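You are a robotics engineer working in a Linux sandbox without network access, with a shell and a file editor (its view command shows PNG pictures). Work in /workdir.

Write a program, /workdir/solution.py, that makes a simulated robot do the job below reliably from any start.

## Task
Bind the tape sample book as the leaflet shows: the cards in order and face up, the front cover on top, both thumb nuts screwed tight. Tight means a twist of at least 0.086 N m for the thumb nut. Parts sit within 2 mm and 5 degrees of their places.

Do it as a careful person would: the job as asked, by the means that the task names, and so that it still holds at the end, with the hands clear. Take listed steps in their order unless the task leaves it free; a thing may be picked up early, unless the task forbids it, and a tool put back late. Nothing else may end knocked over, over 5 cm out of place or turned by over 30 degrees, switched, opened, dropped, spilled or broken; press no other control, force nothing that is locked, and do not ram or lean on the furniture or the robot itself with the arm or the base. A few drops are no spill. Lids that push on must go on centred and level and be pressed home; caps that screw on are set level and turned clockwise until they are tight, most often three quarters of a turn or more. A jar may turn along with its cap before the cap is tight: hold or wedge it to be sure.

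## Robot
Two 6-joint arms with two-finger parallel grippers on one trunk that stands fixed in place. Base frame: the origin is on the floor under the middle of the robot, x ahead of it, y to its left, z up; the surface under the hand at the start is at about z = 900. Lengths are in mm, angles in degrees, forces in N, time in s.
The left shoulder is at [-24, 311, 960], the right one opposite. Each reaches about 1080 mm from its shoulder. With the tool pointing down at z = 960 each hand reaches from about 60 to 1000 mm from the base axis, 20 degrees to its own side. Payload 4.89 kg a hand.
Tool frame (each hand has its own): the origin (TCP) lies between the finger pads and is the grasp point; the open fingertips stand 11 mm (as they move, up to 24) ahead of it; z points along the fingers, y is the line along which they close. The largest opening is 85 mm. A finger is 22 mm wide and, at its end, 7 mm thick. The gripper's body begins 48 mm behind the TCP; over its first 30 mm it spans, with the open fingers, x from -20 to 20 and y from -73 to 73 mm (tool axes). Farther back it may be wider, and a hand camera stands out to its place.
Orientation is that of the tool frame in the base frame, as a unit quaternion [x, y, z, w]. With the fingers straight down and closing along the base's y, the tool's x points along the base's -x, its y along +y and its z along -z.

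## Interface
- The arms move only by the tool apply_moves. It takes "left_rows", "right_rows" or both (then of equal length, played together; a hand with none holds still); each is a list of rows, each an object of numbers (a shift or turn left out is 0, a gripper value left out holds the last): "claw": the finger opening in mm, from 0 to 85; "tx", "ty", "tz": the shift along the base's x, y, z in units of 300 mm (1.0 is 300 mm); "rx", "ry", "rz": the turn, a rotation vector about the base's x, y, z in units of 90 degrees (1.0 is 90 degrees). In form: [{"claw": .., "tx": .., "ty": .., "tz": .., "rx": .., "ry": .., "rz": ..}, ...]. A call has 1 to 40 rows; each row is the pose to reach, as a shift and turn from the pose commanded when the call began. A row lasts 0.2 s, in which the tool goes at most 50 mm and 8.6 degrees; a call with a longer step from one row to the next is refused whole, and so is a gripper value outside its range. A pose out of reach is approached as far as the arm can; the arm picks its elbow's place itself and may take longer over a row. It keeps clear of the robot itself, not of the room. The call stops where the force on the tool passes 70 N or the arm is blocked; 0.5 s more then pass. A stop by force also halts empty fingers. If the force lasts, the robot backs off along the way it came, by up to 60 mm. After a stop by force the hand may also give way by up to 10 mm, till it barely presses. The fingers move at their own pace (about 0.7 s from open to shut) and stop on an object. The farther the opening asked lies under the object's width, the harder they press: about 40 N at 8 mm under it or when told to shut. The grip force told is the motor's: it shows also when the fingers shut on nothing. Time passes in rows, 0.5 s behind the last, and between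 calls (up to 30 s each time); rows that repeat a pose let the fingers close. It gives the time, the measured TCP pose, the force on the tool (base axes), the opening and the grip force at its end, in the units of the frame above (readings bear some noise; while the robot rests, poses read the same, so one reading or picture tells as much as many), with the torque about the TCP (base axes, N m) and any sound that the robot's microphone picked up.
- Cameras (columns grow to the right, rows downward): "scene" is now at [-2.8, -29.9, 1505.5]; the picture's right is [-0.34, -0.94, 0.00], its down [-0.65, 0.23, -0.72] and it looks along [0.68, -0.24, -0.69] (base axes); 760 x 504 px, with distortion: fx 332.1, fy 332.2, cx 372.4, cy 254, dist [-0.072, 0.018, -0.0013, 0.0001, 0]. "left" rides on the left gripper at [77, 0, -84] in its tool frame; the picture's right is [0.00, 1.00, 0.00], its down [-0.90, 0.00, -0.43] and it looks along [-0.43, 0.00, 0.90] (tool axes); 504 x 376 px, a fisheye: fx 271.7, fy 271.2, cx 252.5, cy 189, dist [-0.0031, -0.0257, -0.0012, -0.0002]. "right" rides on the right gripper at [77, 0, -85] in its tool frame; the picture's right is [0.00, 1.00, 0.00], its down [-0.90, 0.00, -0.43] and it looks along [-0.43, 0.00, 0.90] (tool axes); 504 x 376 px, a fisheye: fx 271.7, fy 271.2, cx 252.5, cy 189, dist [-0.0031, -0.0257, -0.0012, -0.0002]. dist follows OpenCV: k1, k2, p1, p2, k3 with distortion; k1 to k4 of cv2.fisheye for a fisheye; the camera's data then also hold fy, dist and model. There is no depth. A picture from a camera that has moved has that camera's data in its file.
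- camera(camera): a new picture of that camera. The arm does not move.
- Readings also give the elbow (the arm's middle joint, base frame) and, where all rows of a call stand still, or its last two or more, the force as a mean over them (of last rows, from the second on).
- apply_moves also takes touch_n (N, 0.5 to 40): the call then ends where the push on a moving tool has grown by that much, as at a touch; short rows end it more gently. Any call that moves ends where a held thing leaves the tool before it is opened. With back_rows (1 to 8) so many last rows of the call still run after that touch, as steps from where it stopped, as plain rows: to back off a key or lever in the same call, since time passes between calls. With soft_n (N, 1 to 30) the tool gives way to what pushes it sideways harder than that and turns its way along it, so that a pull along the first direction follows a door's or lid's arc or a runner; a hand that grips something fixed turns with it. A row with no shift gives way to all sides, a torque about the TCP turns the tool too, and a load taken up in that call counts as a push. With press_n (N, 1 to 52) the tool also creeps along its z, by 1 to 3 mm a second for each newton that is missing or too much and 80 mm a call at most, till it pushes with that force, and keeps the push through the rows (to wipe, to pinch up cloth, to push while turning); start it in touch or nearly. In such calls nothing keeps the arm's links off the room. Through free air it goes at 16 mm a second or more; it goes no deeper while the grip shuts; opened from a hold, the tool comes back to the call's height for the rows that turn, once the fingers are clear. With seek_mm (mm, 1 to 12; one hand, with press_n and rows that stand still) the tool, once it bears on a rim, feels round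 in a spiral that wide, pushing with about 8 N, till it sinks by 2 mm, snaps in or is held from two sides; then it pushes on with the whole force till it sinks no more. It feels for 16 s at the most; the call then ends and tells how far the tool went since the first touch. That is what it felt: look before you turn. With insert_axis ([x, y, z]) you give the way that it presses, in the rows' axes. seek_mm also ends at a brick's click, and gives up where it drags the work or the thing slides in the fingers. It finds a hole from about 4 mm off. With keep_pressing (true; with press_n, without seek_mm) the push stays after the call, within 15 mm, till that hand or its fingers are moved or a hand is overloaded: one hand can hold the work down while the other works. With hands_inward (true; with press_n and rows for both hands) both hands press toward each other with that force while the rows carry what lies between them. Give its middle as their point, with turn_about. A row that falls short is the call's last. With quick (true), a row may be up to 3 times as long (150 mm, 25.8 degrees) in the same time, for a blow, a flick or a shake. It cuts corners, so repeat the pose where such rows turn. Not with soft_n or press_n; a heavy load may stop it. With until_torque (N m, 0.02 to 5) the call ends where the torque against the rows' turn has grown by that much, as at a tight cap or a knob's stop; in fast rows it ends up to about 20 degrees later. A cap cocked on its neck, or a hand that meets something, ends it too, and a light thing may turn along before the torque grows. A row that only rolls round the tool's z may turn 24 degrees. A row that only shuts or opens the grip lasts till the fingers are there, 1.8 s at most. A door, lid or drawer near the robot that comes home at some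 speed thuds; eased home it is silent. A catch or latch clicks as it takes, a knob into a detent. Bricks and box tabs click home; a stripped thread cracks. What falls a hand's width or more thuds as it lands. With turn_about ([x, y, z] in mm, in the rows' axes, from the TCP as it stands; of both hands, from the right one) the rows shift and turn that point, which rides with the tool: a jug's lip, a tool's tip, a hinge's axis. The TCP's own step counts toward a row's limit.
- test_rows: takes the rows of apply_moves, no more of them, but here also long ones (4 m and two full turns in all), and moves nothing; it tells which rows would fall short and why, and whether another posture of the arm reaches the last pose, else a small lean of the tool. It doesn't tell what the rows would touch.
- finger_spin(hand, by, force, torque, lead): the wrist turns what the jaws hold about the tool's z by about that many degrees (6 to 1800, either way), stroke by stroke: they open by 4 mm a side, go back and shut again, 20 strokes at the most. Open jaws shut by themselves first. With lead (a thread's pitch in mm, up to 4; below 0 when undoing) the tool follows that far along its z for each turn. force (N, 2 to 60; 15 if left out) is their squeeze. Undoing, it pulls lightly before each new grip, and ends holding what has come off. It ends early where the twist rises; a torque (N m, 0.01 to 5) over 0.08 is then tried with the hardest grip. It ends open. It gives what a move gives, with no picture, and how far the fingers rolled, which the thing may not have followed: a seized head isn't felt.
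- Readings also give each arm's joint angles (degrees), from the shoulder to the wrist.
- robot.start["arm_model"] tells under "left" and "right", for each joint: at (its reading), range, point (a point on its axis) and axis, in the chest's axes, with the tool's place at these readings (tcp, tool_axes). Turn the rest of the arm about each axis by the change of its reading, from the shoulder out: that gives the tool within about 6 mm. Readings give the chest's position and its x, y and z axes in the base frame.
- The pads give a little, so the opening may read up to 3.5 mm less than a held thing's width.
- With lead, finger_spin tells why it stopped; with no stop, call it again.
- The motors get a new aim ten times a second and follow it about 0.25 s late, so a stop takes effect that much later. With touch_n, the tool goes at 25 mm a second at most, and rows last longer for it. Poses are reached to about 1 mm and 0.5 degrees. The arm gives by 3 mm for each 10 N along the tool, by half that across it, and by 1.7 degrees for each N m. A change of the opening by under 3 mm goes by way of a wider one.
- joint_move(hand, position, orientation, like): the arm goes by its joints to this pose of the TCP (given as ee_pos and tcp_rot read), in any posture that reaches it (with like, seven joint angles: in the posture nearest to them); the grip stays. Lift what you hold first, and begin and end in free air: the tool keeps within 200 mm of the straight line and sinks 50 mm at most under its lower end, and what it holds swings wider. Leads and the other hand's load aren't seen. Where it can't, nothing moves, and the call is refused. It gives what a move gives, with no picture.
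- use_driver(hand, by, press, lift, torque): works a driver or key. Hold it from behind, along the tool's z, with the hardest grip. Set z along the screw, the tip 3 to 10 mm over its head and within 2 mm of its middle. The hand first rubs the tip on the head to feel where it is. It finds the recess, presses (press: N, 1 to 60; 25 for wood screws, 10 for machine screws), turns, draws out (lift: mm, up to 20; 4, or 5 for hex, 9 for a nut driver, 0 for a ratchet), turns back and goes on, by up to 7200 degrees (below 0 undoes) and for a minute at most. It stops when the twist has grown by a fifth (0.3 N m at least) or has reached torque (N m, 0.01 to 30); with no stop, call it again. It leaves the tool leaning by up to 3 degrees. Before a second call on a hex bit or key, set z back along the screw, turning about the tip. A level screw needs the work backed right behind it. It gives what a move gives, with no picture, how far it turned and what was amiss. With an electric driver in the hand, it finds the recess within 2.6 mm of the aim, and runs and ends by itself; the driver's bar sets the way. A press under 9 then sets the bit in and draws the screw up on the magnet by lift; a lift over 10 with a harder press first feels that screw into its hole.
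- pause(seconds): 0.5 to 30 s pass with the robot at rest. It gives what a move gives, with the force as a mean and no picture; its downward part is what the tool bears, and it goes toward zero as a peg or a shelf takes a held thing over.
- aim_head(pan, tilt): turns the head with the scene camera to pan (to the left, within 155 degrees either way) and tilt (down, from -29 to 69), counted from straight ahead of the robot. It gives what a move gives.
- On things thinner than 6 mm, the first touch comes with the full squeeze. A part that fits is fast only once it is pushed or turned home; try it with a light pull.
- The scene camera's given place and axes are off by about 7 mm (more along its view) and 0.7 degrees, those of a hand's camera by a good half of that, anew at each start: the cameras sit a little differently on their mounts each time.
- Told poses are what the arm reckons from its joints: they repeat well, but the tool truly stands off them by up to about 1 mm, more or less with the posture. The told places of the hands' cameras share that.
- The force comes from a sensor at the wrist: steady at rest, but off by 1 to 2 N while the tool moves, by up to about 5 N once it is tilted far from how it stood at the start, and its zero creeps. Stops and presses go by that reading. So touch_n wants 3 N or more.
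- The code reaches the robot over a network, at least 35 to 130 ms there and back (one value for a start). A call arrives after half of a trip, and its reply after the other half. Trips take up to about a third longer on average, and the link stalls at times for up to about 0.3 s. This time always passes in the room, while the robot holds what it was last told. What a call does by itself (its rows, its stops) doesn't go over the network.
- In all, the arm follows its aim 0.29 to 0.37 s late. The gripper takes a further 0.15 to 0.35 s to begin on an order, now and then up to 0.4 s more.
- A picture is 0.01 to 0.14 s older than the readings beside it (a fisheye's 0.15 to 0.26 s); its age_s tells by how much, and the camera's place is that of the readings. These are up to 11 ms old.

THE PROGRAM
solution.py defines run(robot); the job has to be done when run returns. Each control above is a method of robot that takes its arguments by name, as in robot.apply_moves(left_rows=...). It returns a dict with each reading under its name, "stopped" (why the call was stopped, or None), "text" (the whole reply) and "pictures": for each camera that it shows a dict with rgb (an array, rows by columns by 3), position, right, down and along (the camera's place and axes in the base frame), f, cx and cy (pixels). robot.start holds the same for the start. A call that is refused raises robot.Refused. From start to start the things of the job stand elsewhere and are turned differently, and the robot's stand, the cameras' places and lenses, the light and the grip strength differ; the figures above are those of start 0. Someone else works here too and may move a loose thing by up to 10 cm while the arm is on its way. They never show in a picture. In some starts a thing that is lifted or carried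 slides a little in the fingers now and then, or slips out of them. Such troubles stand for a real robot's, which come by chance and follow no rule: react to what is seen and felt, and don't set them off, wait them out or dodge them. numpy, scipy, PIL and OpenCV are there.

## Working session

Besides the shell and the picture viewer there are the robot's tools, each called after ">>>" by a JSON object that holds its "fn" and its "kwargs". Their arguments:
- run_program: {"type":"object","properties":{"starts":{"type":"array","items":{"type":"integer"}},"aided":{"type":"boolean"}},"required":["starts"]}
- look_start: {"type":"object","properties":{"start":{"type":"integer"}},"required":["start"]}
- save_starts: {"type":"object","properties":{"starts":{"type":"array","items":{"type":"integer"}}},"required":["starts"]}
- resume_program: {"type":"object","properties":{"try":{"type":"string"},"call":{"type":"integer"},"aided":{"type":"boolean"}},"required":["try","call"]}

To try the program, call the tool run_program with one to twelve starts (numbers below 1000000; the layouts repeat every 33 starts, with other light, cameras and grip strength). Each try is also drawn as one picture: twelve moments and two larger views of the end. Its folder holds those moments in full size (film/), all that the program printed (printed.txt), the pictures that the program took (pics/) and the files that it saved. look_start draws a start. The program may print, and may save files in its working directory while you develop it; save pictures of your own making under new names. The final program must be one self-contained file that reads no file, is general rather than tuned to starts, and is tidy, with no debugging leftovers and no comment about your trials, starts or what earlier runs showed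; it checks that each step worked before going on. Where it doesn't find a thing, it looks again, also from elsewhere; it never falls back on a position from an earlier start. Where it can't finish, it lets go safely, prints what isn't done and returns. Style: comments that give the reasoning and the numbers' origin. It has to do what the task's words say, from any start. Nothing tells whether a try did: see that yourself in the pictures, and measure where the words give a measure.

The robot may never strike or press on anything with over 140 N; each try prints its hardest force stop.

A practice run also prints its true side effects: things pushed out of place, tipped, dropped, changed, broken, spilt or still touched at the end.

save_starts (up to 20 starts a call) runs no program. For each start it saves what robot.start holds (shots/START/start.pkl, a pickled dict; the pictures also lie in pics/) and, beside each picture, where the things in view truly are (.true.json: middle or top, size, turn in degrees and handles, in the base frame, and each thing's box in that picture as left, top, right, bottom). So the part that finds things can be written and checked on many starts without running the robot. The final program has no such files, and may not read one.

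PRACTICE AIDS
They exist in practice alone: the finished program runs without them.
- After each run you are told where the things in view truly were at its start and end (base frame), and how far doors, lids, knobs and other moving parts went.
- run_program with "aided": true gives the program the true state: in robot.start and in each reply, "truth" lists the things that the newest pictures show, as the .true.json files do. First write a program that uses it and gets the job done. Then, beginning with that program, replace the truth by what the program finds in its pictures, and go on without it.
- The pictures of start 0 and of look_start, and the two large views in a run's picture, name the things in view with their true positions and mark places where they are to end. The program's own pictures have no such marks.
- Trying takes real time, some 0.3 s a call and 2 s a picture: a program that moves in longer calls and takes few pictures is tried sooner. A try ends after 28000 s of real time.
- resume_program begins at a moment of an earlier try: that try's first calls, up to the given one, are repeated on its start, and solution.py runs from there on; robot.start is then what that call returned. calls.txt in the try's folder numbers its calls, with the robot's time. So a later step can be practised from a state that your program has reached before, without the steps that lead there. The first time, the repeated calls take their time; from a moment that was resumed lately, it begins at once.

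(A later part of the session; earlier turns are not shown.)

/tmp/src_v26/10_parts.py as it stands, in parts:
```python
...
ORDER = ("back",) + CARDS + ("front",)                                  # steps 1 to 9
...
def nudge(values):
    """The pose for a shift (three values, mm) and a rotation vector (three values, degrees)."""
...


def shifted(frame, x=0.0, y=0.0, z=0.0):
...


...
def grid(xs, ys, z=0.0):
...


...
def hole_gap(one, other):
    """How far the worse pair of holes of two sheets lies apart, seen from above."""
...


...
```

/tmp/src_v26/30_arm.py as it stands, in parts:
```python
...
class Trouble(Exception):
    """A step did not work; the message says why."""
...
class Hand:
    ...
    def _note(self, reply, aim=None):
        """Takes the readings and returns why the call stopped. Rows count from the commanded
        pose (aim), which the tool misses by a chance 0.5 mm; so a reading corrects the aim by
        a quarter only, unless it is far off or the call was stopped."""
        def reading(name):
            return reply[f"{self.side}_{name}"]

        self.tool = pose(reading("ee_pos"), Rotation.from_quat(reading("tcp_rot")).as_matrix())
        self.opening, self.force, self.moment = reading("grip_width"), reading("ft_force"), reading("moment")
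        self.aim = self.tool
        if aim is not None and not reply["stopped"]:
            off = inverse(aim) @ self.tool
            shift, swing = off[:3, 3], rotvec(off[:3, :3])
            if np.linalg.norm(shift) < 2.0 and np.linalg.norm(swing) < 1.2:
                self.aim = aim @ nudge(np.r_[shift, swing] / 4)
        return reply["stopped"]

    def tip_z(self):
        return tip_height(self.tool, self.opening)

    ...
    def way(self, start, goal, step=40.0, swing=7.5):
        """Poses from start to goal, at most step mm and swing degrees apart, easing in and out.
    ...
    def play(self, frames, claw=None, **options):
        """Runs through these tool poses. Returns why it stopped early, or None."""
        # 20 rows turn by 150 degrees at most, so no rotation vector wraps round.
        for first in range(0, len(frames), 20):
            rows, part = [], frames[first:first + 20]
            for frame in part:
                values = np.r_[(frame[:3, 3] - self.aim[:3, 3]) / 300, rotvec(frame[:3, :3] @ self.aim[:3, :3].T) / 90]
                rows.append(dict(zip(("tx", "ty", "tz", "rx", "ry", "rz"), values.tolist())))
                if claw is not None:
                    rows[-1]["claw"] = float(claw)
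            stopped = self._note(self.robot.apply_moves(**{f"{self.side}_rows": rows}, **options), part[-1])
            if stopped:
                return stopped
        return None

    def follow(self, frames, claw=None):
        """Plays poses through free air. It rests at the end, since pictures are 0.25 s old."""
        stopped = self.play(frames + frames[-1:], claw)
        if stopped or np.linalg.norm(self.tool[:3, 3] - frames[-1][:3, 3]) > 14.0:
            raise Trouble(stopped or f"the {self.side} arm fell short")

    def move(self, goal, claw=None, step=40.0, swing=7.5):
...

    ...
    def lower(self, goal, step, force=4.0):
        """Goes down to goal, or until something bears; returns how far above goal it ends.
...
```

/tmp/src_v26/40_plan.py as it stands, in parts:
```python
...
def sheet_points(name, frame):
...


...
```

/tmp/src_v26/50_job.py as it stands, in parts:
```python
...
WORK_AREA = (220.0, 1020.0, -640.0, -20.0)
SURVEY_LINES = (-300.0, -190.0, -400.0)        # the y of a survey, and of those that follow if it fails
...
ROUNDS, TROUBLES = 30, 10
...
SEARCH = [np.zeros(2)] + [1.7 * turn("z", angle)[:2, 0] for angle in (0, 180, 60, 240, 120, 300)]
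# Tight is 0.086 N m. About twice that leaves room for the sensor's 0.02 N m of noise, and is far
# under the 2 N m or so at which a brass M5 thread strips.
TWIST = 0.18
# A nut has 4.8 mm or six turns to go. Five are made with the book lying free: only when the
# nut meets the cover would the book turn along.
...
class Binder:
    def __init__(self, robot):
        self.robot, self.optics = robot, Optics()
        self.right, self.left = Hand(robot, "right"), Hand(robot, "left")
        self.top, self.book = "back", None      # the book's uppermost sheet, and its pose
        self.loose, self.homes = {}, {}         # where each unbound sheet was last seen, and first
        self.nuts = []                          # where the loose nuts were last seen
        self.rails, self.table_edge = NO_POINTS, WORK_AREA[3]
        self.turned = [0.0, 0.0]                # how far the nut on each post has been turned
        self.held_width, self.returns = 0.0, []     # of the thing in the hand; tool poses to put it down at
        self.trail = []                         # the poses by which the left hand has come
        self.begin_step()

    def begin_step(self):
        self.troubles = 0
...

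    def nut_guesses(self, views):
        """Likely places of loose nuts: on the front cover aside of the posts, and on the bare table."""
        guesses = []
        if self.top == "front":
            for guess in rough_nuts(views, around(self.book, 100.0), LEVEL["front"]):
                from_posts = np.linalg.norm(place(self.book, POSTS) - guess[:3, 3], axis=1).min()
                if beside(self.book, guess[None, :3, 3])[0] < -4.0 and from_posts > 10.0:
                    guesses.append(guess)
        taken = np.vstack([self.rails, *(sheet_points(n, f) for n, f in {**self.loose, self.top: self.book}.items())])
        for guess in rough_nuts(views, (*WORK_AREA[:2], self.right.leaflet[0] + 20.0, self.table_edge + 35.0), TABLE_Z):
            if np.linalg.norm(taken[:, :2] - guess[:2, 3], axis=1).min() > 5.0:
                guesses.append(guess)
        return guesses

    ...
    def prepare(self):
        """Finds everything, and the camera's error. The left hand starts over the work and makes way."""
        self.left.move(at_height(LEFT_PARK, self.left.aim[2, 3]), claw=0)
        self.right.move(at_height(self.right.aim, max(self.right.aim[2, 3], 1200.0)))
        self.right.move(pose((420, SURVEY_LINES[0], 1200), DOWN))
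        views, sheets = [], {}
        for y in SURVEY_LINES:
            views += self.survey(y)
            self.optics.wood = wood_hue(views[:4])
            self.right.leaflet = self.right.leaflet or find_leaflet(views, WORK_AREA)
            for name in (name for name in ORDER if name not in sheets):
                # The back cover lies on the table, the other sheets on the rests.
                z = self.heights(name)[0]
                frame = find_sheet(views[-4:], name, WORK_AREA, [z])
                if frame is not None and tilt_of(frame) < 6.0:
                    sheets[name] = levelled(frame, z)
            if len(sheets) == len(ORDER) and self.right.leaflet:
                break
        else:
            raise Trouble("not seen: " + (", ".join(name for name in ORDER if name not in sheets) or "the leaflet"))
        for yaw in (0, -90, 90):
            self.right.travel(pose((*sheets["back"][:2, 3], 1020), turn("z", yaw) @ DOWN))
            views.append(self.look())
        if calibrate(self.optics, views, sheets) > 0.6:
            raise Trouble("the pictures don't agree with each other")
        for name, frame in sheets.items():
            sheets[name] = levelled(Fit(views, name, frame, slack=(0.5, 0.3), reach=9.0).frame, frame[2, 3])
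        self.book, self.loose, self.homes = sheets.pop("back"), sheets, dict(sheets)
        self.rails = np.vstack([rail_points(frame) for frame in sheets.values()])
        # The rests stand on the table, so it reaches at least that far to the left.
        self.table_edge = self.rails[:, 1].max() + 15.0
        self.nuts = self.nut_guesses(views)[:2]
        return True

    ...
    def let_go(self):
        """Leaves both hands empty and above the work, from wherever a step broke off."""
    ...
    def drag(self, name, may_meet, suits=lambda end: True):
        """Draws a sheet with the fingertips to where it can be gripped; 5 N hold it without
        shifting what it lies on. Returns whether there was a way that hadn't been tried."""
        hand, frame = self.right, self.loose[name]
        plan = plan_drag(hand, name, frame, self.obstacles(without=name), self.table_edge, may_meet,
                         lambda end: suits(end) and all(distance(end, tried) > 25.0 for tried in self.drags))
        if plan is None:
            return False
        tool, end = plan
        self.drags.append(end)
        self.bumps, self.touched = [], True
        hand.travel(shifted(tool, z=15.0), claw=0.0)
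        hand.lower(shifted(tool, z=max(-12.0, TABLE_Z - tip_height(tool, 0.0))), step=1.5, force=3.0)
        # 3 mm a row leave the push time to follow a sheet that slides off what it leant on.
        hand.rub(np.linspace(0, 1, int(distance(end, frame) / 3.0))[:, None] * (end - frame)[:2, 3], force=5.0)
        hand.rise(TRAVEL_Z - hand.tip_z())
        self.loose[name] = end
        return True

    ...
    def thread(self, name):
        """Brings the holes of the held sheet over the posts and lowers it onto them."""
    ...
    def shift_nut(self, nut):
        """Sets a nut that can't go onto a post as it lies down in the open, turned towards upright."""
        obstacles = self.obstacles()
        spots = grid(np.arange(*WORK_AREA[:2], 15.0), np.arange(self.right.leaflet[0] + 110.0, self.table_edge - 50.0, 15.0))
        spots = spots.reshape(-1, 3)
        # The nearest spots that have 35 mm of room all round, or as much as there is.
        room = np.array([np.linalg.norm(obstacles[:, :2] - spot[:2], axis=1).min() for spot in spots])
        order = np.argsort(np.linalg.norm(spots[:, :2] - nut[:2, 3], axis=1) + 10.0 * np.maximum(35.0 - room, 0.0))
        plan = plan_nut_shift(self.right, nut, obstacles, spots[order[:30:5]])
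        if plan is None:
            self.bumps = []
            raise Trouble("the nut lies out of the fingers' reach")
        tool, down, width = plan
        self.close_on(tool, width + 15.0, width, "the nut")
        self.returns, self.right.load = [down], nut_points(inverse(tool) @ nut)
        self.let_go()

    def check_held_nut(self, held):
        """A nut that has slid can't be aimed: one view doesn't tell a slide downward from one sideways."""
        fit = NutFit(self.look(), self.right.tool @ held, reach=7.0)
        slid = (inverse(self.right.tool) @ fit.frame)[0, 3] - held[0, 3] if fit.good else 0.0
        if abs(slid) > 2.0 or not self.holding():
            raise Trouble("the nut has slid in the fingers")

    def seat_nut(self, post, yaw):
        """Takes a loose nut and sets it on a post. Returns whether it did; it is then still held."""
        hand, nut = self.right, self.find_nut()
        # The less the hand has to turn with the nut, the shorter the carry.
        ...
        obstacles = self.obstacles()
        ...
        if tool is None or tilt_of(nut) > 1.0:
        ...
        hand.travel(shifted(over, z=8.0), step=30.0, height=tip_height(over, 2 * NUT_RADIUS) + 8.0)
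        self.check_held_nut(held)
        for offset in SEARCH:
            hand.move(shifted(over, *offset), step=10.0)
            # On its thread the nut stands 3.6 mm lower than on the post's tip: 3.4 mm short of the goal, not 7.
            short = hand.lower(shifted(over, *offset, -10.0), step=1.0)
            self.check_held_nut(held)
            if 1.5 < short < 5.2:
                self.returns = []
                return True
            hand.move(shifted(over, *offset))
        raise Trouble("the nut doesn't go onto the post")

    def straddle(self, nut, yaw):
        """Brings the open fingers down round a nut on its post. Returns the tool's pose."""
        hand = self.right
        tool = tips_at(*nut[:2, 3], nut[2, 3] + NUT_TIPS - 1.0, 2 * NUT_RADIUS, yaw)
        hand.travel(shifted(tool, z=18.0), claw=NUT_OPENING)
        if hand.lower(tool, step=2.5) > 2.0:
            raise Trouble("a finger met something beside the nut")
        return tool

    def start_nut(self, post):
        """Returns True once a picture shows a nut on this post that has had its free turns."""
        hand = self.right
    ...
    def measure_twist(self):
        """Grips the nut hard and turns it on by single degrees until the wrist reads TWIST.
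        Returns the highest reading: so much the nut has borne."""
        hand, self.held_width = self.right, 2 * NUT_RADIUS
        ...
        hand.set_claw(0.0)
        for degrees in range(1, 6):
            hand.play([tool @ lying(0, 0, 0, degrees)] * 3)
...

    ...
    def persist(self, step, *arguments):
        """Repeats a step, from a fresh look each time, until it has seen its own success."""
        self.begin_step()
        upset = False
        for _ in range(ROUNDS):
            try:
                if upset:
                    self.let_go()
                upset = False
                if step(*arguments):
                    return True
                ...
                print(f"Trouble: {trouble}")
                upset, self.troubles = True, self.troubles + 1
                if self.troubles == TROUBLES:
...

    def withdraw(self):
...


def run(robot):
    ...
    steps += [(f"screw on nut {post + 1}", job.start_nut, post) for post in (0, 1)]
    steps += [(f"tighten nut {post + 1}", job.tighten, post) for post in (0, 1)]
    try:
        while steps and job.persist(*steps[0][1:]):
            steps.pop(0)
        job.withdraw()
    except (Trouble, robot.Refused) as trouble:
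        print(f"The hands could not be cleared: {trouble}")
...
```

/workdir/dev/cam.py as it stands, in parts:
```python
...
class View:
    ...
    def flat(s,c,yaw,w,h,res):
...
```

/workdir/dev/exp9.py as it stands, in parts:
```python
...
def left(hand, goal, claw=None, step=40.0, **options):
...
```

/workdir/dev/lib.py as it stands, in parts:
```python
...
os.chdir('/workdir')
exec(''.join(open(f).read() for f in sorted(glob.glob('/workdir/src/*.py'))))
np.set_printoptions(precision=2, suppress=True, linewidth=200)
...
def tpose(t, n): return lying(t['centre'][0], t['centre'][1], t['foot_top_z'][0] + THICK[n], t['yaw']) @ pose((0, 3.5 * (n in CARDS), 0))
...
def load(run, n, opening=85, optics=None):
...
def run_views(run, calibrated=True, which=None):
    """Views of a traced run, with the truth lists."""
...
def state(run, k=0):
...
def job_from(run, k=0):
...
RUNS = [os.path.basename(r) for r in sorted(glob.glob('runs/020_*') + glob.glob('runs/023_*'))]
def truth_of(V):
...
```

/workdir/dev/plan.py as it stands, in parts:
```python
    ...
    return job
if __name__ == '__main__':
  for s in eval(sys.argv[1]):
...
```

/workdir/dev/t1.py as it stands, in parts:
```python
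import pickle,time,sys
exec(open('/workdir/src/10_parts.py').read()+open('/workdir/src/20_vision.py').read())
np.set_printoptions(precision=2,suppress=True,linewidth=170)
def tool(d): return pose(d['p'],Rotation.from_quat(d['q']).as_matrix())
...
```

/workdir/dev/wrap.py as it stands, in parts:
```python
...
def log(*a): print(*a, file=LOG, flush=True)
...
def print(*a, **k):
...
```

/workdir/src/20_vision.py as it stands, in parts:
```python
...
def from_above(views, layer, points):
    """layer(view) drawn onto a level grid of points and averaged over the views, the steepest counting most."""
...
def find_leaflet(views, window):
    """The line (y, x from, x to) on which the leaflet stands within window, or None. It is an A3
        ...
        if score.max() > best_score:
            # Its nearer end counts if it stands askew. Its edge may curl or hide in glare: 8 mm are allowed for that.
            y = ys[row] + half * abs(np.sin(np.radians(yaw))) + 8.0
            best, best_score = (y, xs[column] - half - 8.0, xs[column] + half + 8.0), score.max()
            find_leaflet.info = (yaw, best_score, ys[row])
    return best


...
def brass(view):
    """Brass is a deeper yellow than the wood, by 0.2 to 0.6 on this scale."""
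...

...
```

```bash
cd /workdir; python3 - <<'X'
def sub(path, old, new):
    s=open(path).read(); assert s.count(old)==1,(path,old,s.count(old)); open(path,'w').write(s.replace(old,new))
V,A,J='src/20_vision.py','src/30_arm.py','src/50_job.py'
sub(V,'''            # Its nearer end counts if it stands askew. Its edge may curl or hide in glare: 8 mm are allowed for that.
''','''            # If it stands askew, its nearer end counts. The 8 mm allow for the camera's error.
''')
sub(V,'''            find_leaflet.info = (yaw, best_score, ys[row])
''','')
sub(A,'''        """Takes the readings and returns why the call stopped. Rows count from the commanded
        pose (aim), which the tool misses by a chance 0.5 mm; so a reading corrects the aim by
        a quarter only, unless it is far off or the call was stopped."""''',
'''        """Takes the readings and returns why the call stopped. Rows count from the commanded
        pose (aim), which the tool misses by a chance 0.5 mm; so a reading corrects the aim by
        a quarter only. After a stop or out of reach, the commanded pose is the measured one."""''')
sub(A,'''            if np.linalg.norm(shift) < 2.0 and np.linalg.norm(swing) < 1.2:
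                self.aim = aim @ nudge(np.r_[shift, swing] / 4)
''','''            if self.is_pushed():
                self.aim = aim
            elif np.linalg.norm(shift) < 2.0 and np.linalg.norm(swing) < 1.2:
                self.aim = aim @ nudge(np.r_[shift, swing] / 4)
''')
sub(A,'''    def tip_z(self):
''','''    def is_pushed(self):
        """A push makes the arm give way. With nothing in touch, the force reads 5 N at most."""
        return np.linalg.norm(self.force) > 12.0

    def tip_z(self):
''')
sub(A,'''            stopped = self._note(self.robot.apply_moves(**{f"{self.side}_rows": rows}, **options), part[-1])
''','''            reply = self.robot.apply_moves(**{f"{self.side}_rows": rows}, **options)
            # While it presses, the robot moves the commanded pose by itself.
            stopped = self._note(reply, None if "press_n" in options else part[-1])
''')
sub(A,'''        if stopped or np.linalg.norm(self.tool[:3, 3] - frames[-1][:3, 3]) > 14.0:
            raise Trouble(stopped or f"the {self.side} arm fell short")
''','''        if stopped or self.is_pushed() or np.linalg.norm(self.tool[:3, 3] - frames[-1][:3, 3]) > 14.0:
            raise Trouble(stopped or f"the {self.side} arm is held back")
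''')
sub(J,'''# Tight is 0.086 N m. About twice that leaves room for the sensor's 0.02 N m of noise, and is far
# under the 2 N m or so at which a brass M5 thread strips.
TWIST = 0.18
''','''# Twists in N m. Tight is 0.086; a reading must pass that by twice the sensor's noise of 0.015. The
# nuts are turned to 0.16, about as much as the pads bring to bear on a head of this size.
TIGHT, TWIST = 0.086 + 0.03, 0.16
''')
sub(J,'''            self.right.leaflet = self.right.leaflet or find_leaflet(views, WORK_AREA)
''','')
sub(J,'''            if len(sheets) == len(ORDER) and self.right.leaflet:
                break
''','''            self.sight_leaflet(views, sheets)
            if len(sheets) == len(ORDER) and self.right.leaflet:
                break
''')
sub(J,'''        self.book, self.loose, self.homes = sheets.pop("back"), sheets, dict(sheets)
''','''        self.sight_leaflet(views, sheets)
        self.book, self.loose, self.homes = sheets.pop("back"), sheets, dict(sheets)
''')
sub(J,'''    def nut_guesses(self, views):
''','''    def sight_leaflet(self, views, sheets):
        """The leaflet stands to the right of all the sheets."""
        y = min((frame[1, 3] for frame in sheets.values()), default=SURVEY_LINES[0])
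        self.right.leaflet = find_leaflet(views, (*WORK_AREA[:2], y - 300.0, y)) or self.right.leaflet

    def nut_guesses(self, views):
''')
sub(J,'''        """Draws a sheet with the fingertips to where it can be gripped; 5 N hold it without
        shifting what it lies on. Returns whether there was a way that hadn't been tried."""''',
'''        """Draws a sheet with the fingertips to where it can be gripped. The push is light, since the
        rest under it stands loose. Returns whether there was a way that hadn't been tried."""''')
sub(J,"(end - frame)[:2, 3], force=5.0)","(end - frame)[:2, 3], force=3.0)")
sub(J,'''        """A nut that has slid can't be aimed: one view doesn't tell a slide downward from one sideways."""''',
'''        """A nut that has slid can't be aimed: one view doesn't tell a slide downward from one
        sideways. The fit is good to 2 mm, and SEARCH makes up for 3."""''')
sub(J,"abs(slid) > 2.0","abs(slid) > 2.8")
sub(J,'''        self.check_held_nut(held)
        for offset in SEARCH:
            hand.move(shifted(over, *offset), step=10.0)
            # On its thread the nut stands 3.6 mm lower than on the post's tip: 3.4 mm short of the goal, not 7.
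            short = hand.lower(shifted(over, *offset, -10.0), step=1.0)
            self.check_held_nut(held)
            if 1.5 < short < 5.2:
                self.returns = []
                return True
            hand.move(shifted(over, *offset))
        raise Trouble("the nut doesn't go onto the post")
''','''        for offset in SEARCH:
            self.check_held_nut(held)
            if self.catch_thread(shifted(over, *offset)):
                self.returns = []
                return True
        raise Trouble("the nut doesn't go onto the post")

    def catch_thread(self, over):
        """Lowers the held nut from 3 mm over a post's tip. Returns whether it has caught the thread."""
        hand, goal = self.right, shifted(over, z=-10.0)
        hand.move(over, step=10.0)
        free = hand.force[2]
        # On its thread the nut stands 3.6 mm lower than on the tip: 3.4 mm short of the goal, not 7.
        if 1.5 < hand.lower(goal, step=1.0) < 5.2:
            return True
        # That height misleads if the nut has slid; but one that has caught draws 2 N of the book's weight along.
        hand.move(over, step=5.0)
        caught = hand.force[2] < free - 1.2
        if caught:
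            hand.lower(goal, step=1.0)
        return caught
''')
sub(J,'''        """Grips the nut hard and turns it on by single degrees until the wrist reads TWIST.
        Returns the highest reading: so much the nut has borne."""''',
'''        """Grips the nut hard and turns it on until the wrist reads TWIST. Returns the highest reading:
        so much the nut has borne. The pads slip and catch from knurl to knurl, 22 degrees apart."""''')
sub(J,"for degrees in range(1, 6):","for degrees in range(2, 27, 3):")
sub(J,'''        self.let_go()
        print(f"Nut {post + 1} bears a twist of {twist:.2f} N m.")
        return twist > 0.75 * TWIST
''','''        if twist < TIGHT:
            raise Trouble(f"nut {post + 1} bears only {twist:.2f} N m")
        self.let_go()
        print(f"Nut {post + 1} bears a twist of {twist:.2f} N m.")
        return True
''')
sub(J,'''        upset = False
        for _ in range(ROUNDS):
            try:
                if upset:
                    self.let_go()
                upset = False
''','''        for _ in range(ROUNDS):
            try:
                if self.upset:
                    self.let_go()
                self.upset = False
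''')
sub(J,"upset, self.troubles = True, self.troubles + 1","self.upset, self.troubles = True, self.troubles + 1")
sub(J,'''        self.begin_step()

    def begin_step''','''        self.upset = False                      # whether the hands stand where a step broke off
        self.begin_step()

    def begin_step''')
sub(J,'''    steps += [(f"tighten nut {post + 1}", job.tighten, post) for post in (0, 1)]
    try:
        while steps and job.persist(*steps[0][1:]):
            steps.pop(0)
        job.withdraw()
''','''    finish = [(f"tighten nut {post + 1}", job.tighten, post) for post in (0, 1)]
    # Each step builds on the one before; only the nuts are tightened each for itself.
    while steps and job.persist(*steps[0][1:]):
        steps.pop(0)
    steps += [step for step in finish if steps or not job.persist(*step[1:])]
    try:
        job.withdraw()
''')
X
sed -n '/def persist/,$p' src/50_job.py; dev/build.sh dev
```

```text
    def persist(self, step, *arguments):
        """Repeats a step, from a fresh look each time, until it has seen its own success."""
        self.begin_step()
        for _ in range(ROUNDS):
            try:
                if self.upset:
                    self.let_go()
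                self.upset = False
                if step(*arguments):
                    return True
            except (Trouble, self.robot.Refused) as trouble:
                print(f"Trouble: {trouble}")
                self.upset, self.troubles = True, self.troubles + 1
                if self.troubles == TROUBLES:
                    break
        return False

    def withdraw(self):
        self.let_go()
        self.right.move(at_height(self.right.aim, max(self.right.aim[2, 3], 1080.0)))


def run(robot):
    job = Binder(robot)
    steps = [("find the parts", job.prepare)]
    steps += [(f"put on the {name} sheet", job.bind, name) for name in ORDER[1:]]
    steps += [(f"screw on nut {post + 1}", job.start_nut, post) for post in (0, 1)]
    finish = [(f"tighten nut {post + 1}", job.tighten, post) for post in (0, 1)]
    # Each step builds on the one before; only the nuts are tightened each for itself.
    while steps and job.persist(*steps[0][1:]):
        steps.pop(0)
    steps += [step for step in finish if steps or not job.persist(*step[1:])]
    try:
        job.withdraw()
    except (Trouble, robot.Refused) as trouble:
        print(f"The hands could not be cleared: {trouble}")
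    print("Not done: " + ", ".join(step[0] for step in steps) if steps else "The book is bound and both nuts are tight.")
1799 solution.py
```

```bash
cd /workdir; python3 - <<'X'
import re,glob
import numpy as np
W={}
for run in sorted(glob.glob('runs/026_*')):
    for l in open(run+'/log.txt'):
        m=re.match(r'\d+ t\d+ (\w) apply (\S+) \[([^]]*)\] F \[([^]]*)\]',l)
        if m and m.group(2).split('<')[0] in ('move','travel'):
            f=np.linalg.norm(eval(m.group(4))); k=m.group(1)+' '+'<'.join(m.group(2).split('<')[:3])
            if f>5: W.setdefault(k,[]).append((run[14:],round(float(f),1)))
for k,v in W.items(): print(k,v[:10])
X
cat > /tmp/prep.py <<'X'
exec(open('/workdir/dev/lib.py').read())
import sys,time
ALL=RUNS+[os.path.basename(r) for r in sorted(glob.glob('runs/026_*'))]
for r in ALL[int(sys.argv[1])::2]:
    L,o=run_views(r,calibrated=False); o.error=np.zeros(10); t0=time.time()
    V=[]
    for k in range(14):
        v=L[k]
        if 'close_look' in v.who: break
        if V and np.allclose(V[-1].tool,v.tool,atol=0.5):
            if v.blown<V[-1].blown: V[-1]=v
        else: V.append(v)
    if len(V)<7: print(r,'only',len(V)); continue
    V=V[:4]+V[-3:] if len(V)<=11 else V[:7]
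    S,nuts,T=truth_of(V)
    job=job_from(r); job.right.leaflet=None; job.optics=o
    job.left.move=job.right.move=job.right.travel=lambda *a,**k:None
    it=iter(V[4:]); job.look=lambda: next(it); job.survey=lambda y:V[:4]
    G=[]; ng=job.nut_guesses
    job.nut_guesses=lambda v: G.extend(ng(v)) or G
    try: job.prepare()
    except Trouble as t: print(r,'TROUBLE',t); continue
    sheets={**job.loose,'back':job.book}
    gaps=[hole_gap(sheets[n],S[n]) for n in S]
    c=T['sample']['centre']
    print(r[4:],'%.0fs'%(time.time()-t0),'gap %.1f'%max(gaps),'leaf %.0f'%(job.right.leaflet[0]-c[1]-104),'nuts',[int(min(np.hypot(*(g[:2,3]-n[:2])) for n in nuts)) for g in G][:8],flush=True)
X
(python3 /tmp/prep.py 0 > /tmp/p0.txt 2>&1 &  python3 /tmp/prep.py 1 > /tmp/p1.txt 2>&1; wait); cat /tmp/p0.txt /tmp/p1.txt
```

```text
R move<slide_book<tighten [('1', 5.1)]
R travel<look_from<look_at_nut [('24', 5.4), ('24', 5.4), ('24', 5.5), ('24', 5.0), ('25', 54.4), ('25', 53.6), ('25', 54.3), ('25', 54.5), ('25', 54.2), ('25', 54.2)]
L move<hold_book<tighten [('3', 6.1), ('3', 5.6), ('3', 5.4), ('3', 5.6), ('3', 5.7), ('3', 5.0)]
start1 13s gap 1.2 leaf 3 nuts [2, 395, 421, 5]
020_start24 TROUBLE not seen: orange
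start27 16s gap 1.6 leaf 3 nuts [3, 355, 4, 340]
start3 10s gap 1.8 leaf -1 nuts [2, 369, 7]
start32 8s gap 1.3 leaf 0 nuts [5]
start7 16s gap 1.9 leaf 2 nuts [2, 1, 272, 182, 304]
Traceback (most recent call last):
  File "/tmp/prep.py", line 16, in <module>
    job=job_from(r); job.right.leaflet=None; job.optics=o
  File "<string>", line 55, in job_from
  File "<string>", line 53, in state
IndexError: list index out of range
start2 13s gap 1.2 leaf 1 nuts [422, 4, 409, 381, 440, 473, 4]
020_start25 TROUBLE not seen: green
start29 16s gap 6.4 leaf 5 nuts [3, 5]
start30 9s gap 1.3 leaf 5 nuts [2, 2]
start5 9s gap 0.8 leaf -1 nuts [0, 3]
start8 15s gap 1.3 leaf -0 nuts [5]
Traceback (most recent call last):
  File "/tmp/prep.py", line 16, in <module>
    job=job_from(r); job.right.leaflet=None; job.optics=o
  File "<string>", line 55, in job_from
  File "<string>", line 53, in state
IndexError: list index out of range
```

```bash
cd /workdir; cat > /tmp/prep.py <<'X'
import sys,glob,os
SRC=sys.argv[2] if len(sys.argv)>2 else '/workdir/src'
exec(open('/workdir/dev/lib.py').read().replace('/workdir/src',SRC))
import time
ALL=RUNS+[os.path.basename(r) for r in sorted(glob.glob('runs/026_*'))]
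def first_views(r):
    L,o=run_views(r,calibrated=False); o.error=np.zeros(10)
    V=[]
    for k in range(min(24,len(L))):
        v=L[k]
        if 'close_look' in v.who: break
        if V and np.allclose(V[-1].tool,v.tool,atol=0.5):
            if v.blown<V[-1].blown: V[-1]=v
        else: V.append(v)
    return V,o
if __name__=='__main__' and sys.argv[1] in '01':
  OUT={}
  for r in ALL[int(sys.argv[1])::2]:
    t0=time.time(); V,o=first_views(r)
    if r.startswith('023'): V=V[:7]
    if len(V)<7: print(r,'only',len(V)); continue
    S,nuts,T=truth_of(V)
    job=job_from('026_start1'); job.right.leaflet=None; job.optics=o; job.top='back'
    job.left.move=job.right.move=job.right.travel=lambda *a,**k:None
    it=iter(V[-3:]); job.look=lambda: next(it); sv=iter([V[:4],V[4:8] if len(V)>=11 else V[:4],V[:4]]); job.survey=lambda y:list(next(sv))
    G=[]; ng=job.nut_guesses
    job.nut_guesses=lambda v: G.extend(ng(v)) or G
    try: job.prepare()
    except Trouble as t: print(r,len(V),'TROUBLE',t); continue
    sheets={**job.loose,'back':job.book}
    gaps=[hole_gap(sheets[n],S[n]) for n in S]
    c=T['sample']['centre']
    OUT[r]=dict(error=o.error,wood=o.wood,sheets=sheets,rails=job.rails,edge=job.table_edge,leaflet=job.right.leaflet,nuts=nuts)
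    print(r,len(V),'%.0fs'%(time.time()-t0),'gap %.1f'%max(gaps),'leaf %.0f'%(job.right.leaflet[0]-c[1]-104),'edge %.0f'%job.table_edge,'nuts',['ok' if min(np.hypot(*(g[:2,3]-n[:2])) for n in nuts)<9 else tuple(int(c) for c in g[:2,3]) for g in G][:6],flush=True)
  pickle.dump(OUT,open('/tmp/prep%s.pkl'%sys.argv[1],'wb'))
X
(python3 /tmp/prep.py 0 > /tmp/p0.txt 2>&1 &  python3 /tmp/prep.py 1 > /tmp/p1.txt 2>&1; wait); cat /tmp/p0.txt /tmp/p1.txt
```

```text
020_start1 7 17s gap 1.2 leaf 3 edge -160 nuts ['ok', (280, -415), (236, -331), 'ok']
020_start24 7 TROUBLE not seen: orange
020_start27 7 7s gap 1.6 leaf 3 edge -151 nuts ['ok', (253, -143), 'ok', (268, -148)]
020_start3 7 8s gap 1.8 leaf -1 edge -58 nuts ['ok', (227, -306), 'ok']
020_start32 7 6s gap 1.3 leaf 0 edge -95 nuts ['ok']
020_start7 7 7s gap 1.9 leaf 2 edge -193 nuts ['ok', 'ok', (262, -195), (370, -195), (238, -173)]
023_start1001 7 8s gap 2.3 leaf 0 edge -43 nuts [(280, -390), (280, -144)]
023_start1011 7 8s gap 1.5 leaf 0 edge -53 nuts ['ok', (238, -304), 'ok', (281, -389)]
023_start1015 7 TROUBLE not seen: green
023_start1019 7 13s gap 1.5 leaf 2 edge -200 nuts ['ok', 'ok', (263, -196)]
023_start1028 7 7s gap 1.2 leaf 1 edge -152 nuts ['ok', 'ok']
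023_start1031 7 7s gap 1.6 leaf 1 edge -47 nuts ['ok']
026_start1 7 13s gap 1.2 leaf 3 edge -160 nuts ['ok', 'ok', (280, -415), (236, -331)]
026_start23 7 11s gap 1.4 leaf -0 edge -62 nuts ['ok', (232, -305), 'ok', (235, -168)]
026_start25 7 6s gap 2.0 leaf 2 edge -64 nuts ['ok', 'ok']
026_start3 7 11s gap 1.9 leaf -1 edge -58 nuts ['ok', (227, -306), 'ok']
026_start32 7 6s gap 1.3 leaf 1 edge -95 nuts ['ok']
026_start7 7 6s gap 1.1 leaf -1 edge -194 nuts ['ok', 'ok', (262, -195), (373, -195)]
020_start2 7 16s gap 1.2 leaf 1 edge -71 nuts [(233, -307), 'ok', (233, -275), (235, -170), (230, -340), (232, -403)]
020_start25 15 11s gap 1.5 leaf 2 edge -64 nuts ['ok', 'ok']
020_start29 15 7s gap 1.1 leaf 1 edge -200 nuts ['ok', 'ok']
020_start30 7 8s gap 1.3 leaf 5 edge -105 nuts ['ok', 'ok']
020_start5 7 7s gap 0.8 leaf -1 edge -151 nuts ['ok', 'ok']
020_start8 11 7s gap 1.3 leaf -0 edge -48 nuts ['ok']
023_start1003 7 8s gap 1.3 leaf 1 edge -58 nuts ['ok']
023_start1013 7 8s gap 1.1 leaf 0 edge -62 nuts ['ok']
023_start1018 7 12s gap 1.5 leaf -0 edge -51 nuts ['ok']
023_start1020 7 8s gap 1.5 leaf 5 edge -106 nuts ['ok', 'ok', (281, -406)]
023_start1029 7 7s gap 1.0 leaf 1 edge -55 nuts [(233, -309), (235, -276), 'ok', (233, -342), (235, -259), (235, -357)]
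023_start1033 7 12s gap 1.6 leaf 6 edge -154 nuts ['ok', 'ok', (226, -334)]
026_start12 7 11s gap 1.2 leaf 1 edge -152 nuts [(220, -330), (233, -168), (235, -272), 'ok', 'ok']
026_start24 7 TROUBLE not seen: orange
026_start29 7 6s gap 1.2 leaf 1 edge -200 nuts ['ok', 'ok']
026_start30 7 7s gap 1.3 leaf 1 edge -106 nuts ['ok', 'ok', (281, -406), (280, -166)]
026_start5 7 7s gap 1.1 leaf -1 edge -151 nuts ['ok', 'ok']
026_start8 7 7s gap 1.7 leaf 0 edge -48 nuts ['ok']
```

```bash
cd /workdir; cat > /tmp/nv.py <<'X'
import sys; sys.argv=['x','n']
exec(open('/tmp/prep.py').read())
P={**pickle.load(open('/tmp/prep0.pkl','rb')),**pickle.load(open('/tmp/prep1.pkl','rb'))}
tiles=[]
for r in ['023_start1001','026_start32','026_start8','026_start12','023_start1029','023_start1018']:
    V,o=first_views(r); V=V[:7]; o.error=P[r]['error']; p=P[r]
    pts=grid(np.arange(200,1020,1.5),np.arange(p['edge']+35,p['leaflet'][0],-1.5)[:270],909.0)
    lay=from_above(V,lambda v:np.clip(np.abs(brass(v))/0.3,0,1),pts)
    rgb=np.stack([from_above(V,lambda v:v.rgb[...,c].astype(np.float32),pts) for c in (2,1,0)],-1).astype(np.uint8).copy()
    g=cv2.cvtColor((lay*255).astype(np.uint8),cv2.COLOR_GRAY2BGR)
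    for n in p['nuts']:
        c=(int((n[0]-200)/1.5),int((p['edge']+35-n[1])/1.5)); cv2.circle(g,c,14,(0,0,255),1)
    cv2.putText(rgb,r,(3,12),0,0.45,(0,0,255),1)
    t=np.hstack([rgb,g]); tiles.append(np.pad(t,((0,270-len(t)),(0,0),(0,0))))
    print(r,p['nuts'],p['edge'])
cv2.imwrite('/tmp/nv.png',np.vstack(tiles))
X
python3 /tmp/nv.py
```

```text
023_start1001 [[723.0, -179.0, 906.0], [634.0, -193.0, 906.0]] -43.278472942223246
026_start32 [[585.0, -215.0, 906.0], [471.0, -197.0, 906.0]] -95.17413562730012
026_start8 [[620.0, -204.0, 906.0], [565.0, -134.0, 906.0]] -48.046786702819126
026_start12 [[686.0, -249.0, 906.0], [578.0, -239.0, 906.0]] -152.0695926773472
023_start1029 [[708.0, -165.0, 906.0], [566.0, -218.0, 906.0]] -54.60039121573895
023_start1018 [[734.0, -152.0, 906.0], [642.0, -142.0, 906.0]] -51.144959017663325
```

View /tmp/nv.png

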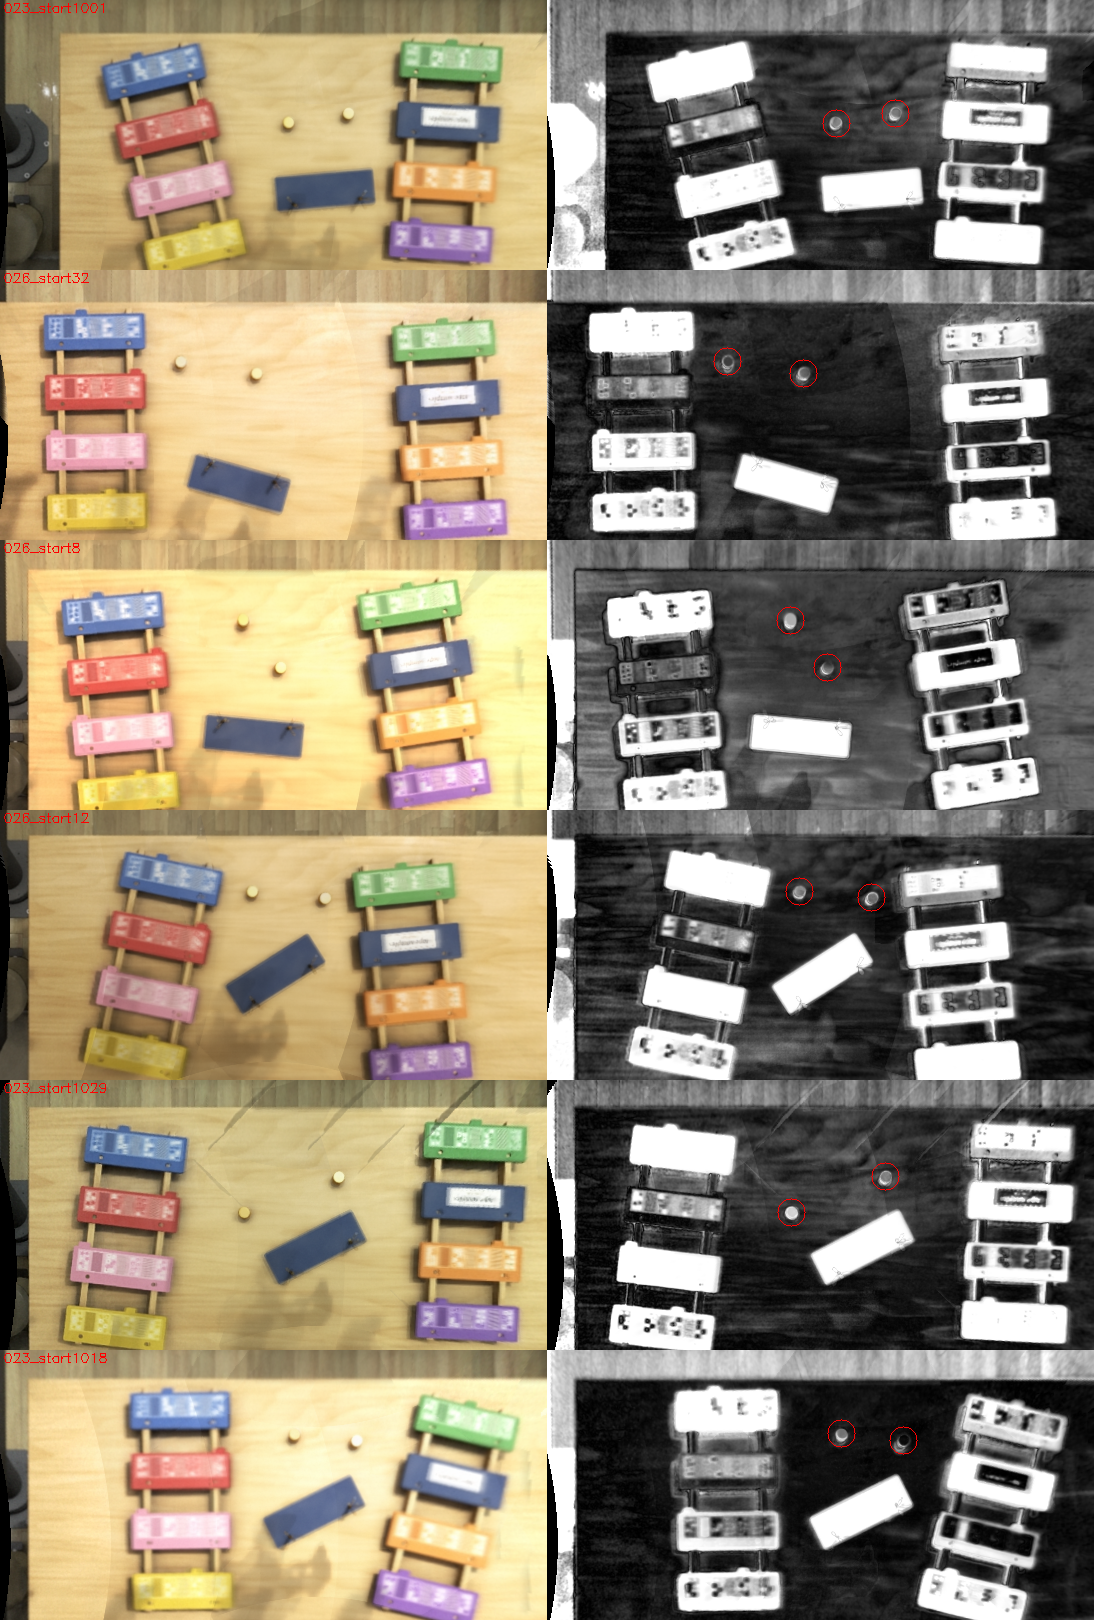

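```bash
cd /workdir; cat > /tmp/nset.py <<'X'
import sys; sys.argv=['x','n']
exec(open('/tmp/prep.py').read())
P={**pickle.load(open('/tmp/prep0.pkl','rb')),**pickle.load(open('/tmp/prep1.pkl','rb'))}
# cases: (label, views, taken points, window, true nuts)
C=[]
def pack(label,V,taken,rails,edge,leaf,nuts):
    step=1.5; win=(rails[:,0].min()-30,rails[:,0].max()+30,leaf[0]+10,edge-10)
    pts=grid(np.arange(win[0]-24,win[1]+24,step),np.arange(win[2]-24,win[3]+24,step),909.0)
    def light(v):
        g=v.logs[...,2]; q=np.clip((g+3)*75,0,255).astype(np.uint8)
        return np.abs(g-(cv2.medianBlur(q,31)/75.0-3)).astype(np.float32)
    C.append(dict(label=label,pts=pts,win=win,taken=taken,nuts=nuts,b=from_above(V,lambda v:np.clip(np.abs(brass(v))/0.3,0,1),pts),
        l=from_above(V,lambda v:np.clip(light(v)/0.3,0,1),pts),
        m=from_above(V,lambda v:np.clip(np.hypot(brass(v),light(v))/0.3,0,1),pts)))
for r,p in P.items():
    V,o=first_views(r); V=V[:7] if r.startswith('023') else V; o.error=p['error']
    pack(r,V,np.vstack([p['rails']]+[sheet_points(n,f) for n,f in p['sheets'].items()]),p['rails'],p['edge'],p['leaflet'],p['nuts'])
for r in ALL:
    if not r.startswith('026'): continue
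    L,o=run_views(r); R=pickle.load(open(f'runs/{r}/views.pkl','rb')); S=state(r,0)
    ks=[k for k,d in enumerate(R) if 'survey' in d['who'] and k>20]
    groups=np.split(ks,np.flatnonzero(np.diff(ks)>1)+1)
    leaf=P.get(r,P['026_start12'])['leaflet']; n=0
    for g in groups:
        if len(g)<4: continue
        V=[L[int(k)] for k in g[:4]]; T={}; nuts=[]
        for v in V:
            for t in v.truth:
                if t['name']=='thumb nut' and t['centre'][2]<915 and t['centre'] not in nuts: nuts.append(t['centre'])
                T[t['name']]=t
        if not nuts or 'front cover' not in T or T['front cover']['centre'][2]<925: continue
        c=T['sample book leaflet']['centre']; book=tpose(T['front cover'],'front')
        pack(r+'.%d'%n,V,np.vstack([S['rails'],sheet_points('front',book)]),S['rails'],S['table_edge'],(max(leaf[0],c[1]+104),),nuts); n+=1
        if n>=4: break
pickle.dump(C,open('/tmp/nC.pkl','wb')); print(len(C))
X
time python3 /tmp/nset.py
cat > /tmp/nev.py <<'X'
import pickle,numpy as np,cv2
from scipy.spatial import cKDTree
C=pickle.load(open('/tmp/nC.pkl','rb')); step=1.5
ax=np.arange(-21,22,step); rad=np.hypot(*np.meshgrid(ax,ax))
for c in C:
    p=c['pts'][...,:2]; w=c['win']
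    c['ok']=(cKDTree(c['taken'][:,:2]).query(p)[0]>7)&(p[...,0]>w[0])&(p[...,0]<w[1])&(p[...,1]>w[2])&(p[...,1]<w[3])
    c['d']=[np.hypot(p[...,0]-n[0],p[...,1]-n[1]) for n in c['nuts']]
for key,r,r0,r1,k in [('b',6.6,13.6,19.6,1),('l',10,14,20,1),('m',6.6,14,20,1),('m',9,14,20,1),('m',10,14,20,1),('m',10,14,20,1.5),('m',11,15,21,1)]:
    disc,ring=rad<r,(rad>r0)&(rad<r1); T=[];F=[];E=[];bad=[]
    for c in C:
        s=cv2.filter2D(c[key],-1,(disc/disc.sum()-k*ring/ring.sum()).astype(np.float32)); s[~c['ok']]=-1
        t=[np.where(d<9,s,-1).max() for d in c['d']]; f=s[np.min(c['d'],0)>18].max()
        E+=[d.flat[np.where(d<9,s,-1).argmax()] for d in c['d']]
        T+=t;F.append(f)
        if min(t)<f: 
            i=np.where(np.min(c['d'],0)>18,s,-1).argmax(); bad.append((c['label'][4:],round(float(min(t)),2),round(float(f),2),c['pts'].reshape(-1,3)[i,:2].round().tolist()))
    print(key,r,k,'true',np.percentile(T,[0,5,50]).round(2),'false',np.percentile(F,[50,95,100]).round(2),'err',np.percentile(E,[50,95,100]).round(1),len(bad),bad[:5])
X
python3 /tmp/nev.py
```

```text
Traceback (most recent call last):
  File "/tmp/nset.py", line 32, in <module>
    c=T['sample book leaflet']['centre']; book=tpose(T['front cover'],'front')
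      ~^^^^^^^^^^^^^^^^^^^^^^^
KeyError: 'sample book leaflet'

real	0m27.013s
user	0m26.524s
sys	0m1.032s
Traceback (most recent call last):
  File "/tmp/nev.py", line 3, in <module>
    C=pickle.load(open('/tmp/nC.pkl','rb')); step=1.5
                  ~~~~^^^^^^^^^^^^^^^^^^^^
FileNotFoundError: [Errno 2] No such file or directory: '/tmp/nC.pkl'
```

```bash
cd /workdir; sed -i "s/c=T\['sample book leaflet'\]\['centre'\];/c=truth_of(L[:4])[2]['sample']['centre'];/; s/(max(leaf\[0\],c\[1\]+104),)/(c[1]+104,)/; s/if not nuts or 'front cover' not in T/if not nuts or np.abs(np.subtract(T.get('sample book leaflet',dict(centre=0))['centre'],truth_of(L[:4])[2]['sample']['centre'])).max()>5 and 'sample book leaflet' in T or 'front cover' not in T/" /tmp/nset.py; python3 /tmp/nset.py && python3 /tmp/nev.py
```

```text
63
b 6.6 1 true [0.11 0.27 0.61] false [0.33 0.49 0.62] err [3.4 8.4 8.9] 13 [('start32', 0.26, 0.37, [948.0, -228.0]), ('start1031', 0.29, 0.34, [854.0, -141.0]), ('start32', 0.26, 0.32, [948.0, -229.0]), ('start1003', 0.35, 0.37, [959.0, -391.0]), ('start1018', 0.33, 0.34, [917.0, -389.0])]
l 10 1 true [0.51 0.55 0.68] false [0.46 0.6  0.68] err [4.2 6.6 7.7] 2 [('start25.2', 0.58, 0.64, [833.0, -369.0]), ('start32.0', 0.54, 0.56, [481.0, -375.0])]
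m 6.6 1 true [0.42 0.52 0.65] false [0.48 0.59 0.63] err [4.3 7.2 8.6] 4 [('start24.2', 0.56, 0.56, [518.0, -193.0]), ('start25.2', 0.48, 0.63, [963.0, -117.0]), ('start25.3', 0.42, 0.59, [1007.0, -198.0]), ('start29.0', 0.59, 0.61, [869.0, -462.0])]
m 9 1 true [0.41 0.51 0.64] false [0.42 0.52 0.6 ] err [4.1 6.2 7.7] 3 [('start25.2', 0.46, 0.58, [833.0, -369.0]), ('start25.3', 0.41, 0.51, [1005.0, -200.0]), ('start29.0', 0.59, 0.6, [869.0, -462.0])]
m 10 1 true [0.41 0.5  0.63] false [0.4  0.5  0.59] err [3.5 6.1 7.7] 3 [('start25.2', 0.44, 0.57, [833.0, -369.0]), ('start25.3', 0.41, 0.48, [1004.0, -200.0]), ('start29.0', 0.59, 0.59, [869.0, -462.0])]
m 10 1.5 true [0.11 0.28 0.47] false [0.21 0.34 0.4 ] err [3.8 5.9 7.5] 4 [('start25.2', 0.17, 0.37, [414.0, -422.0]), ('start25.3', 0.11, 0.27, [1004.0, -198.0]), ('start29.0', 0.39, 0.4, [869.0, -462.0]), ('start3.1', 0.23, 0.23, [603.0, -378.0])]
m 11 1 true [0.4  0.49 0.62] false [0.37 0.52 0.6 ] err [3.6 5.8 6.4] 3 [('start25.2', 0.44, 0.57, [833.0, -368.0]), ('start25.3', 0.4, 0.49, [857.0, -130.0]), ('start29.0', 0.6, 0.6, [869.0, -462.0])]
```

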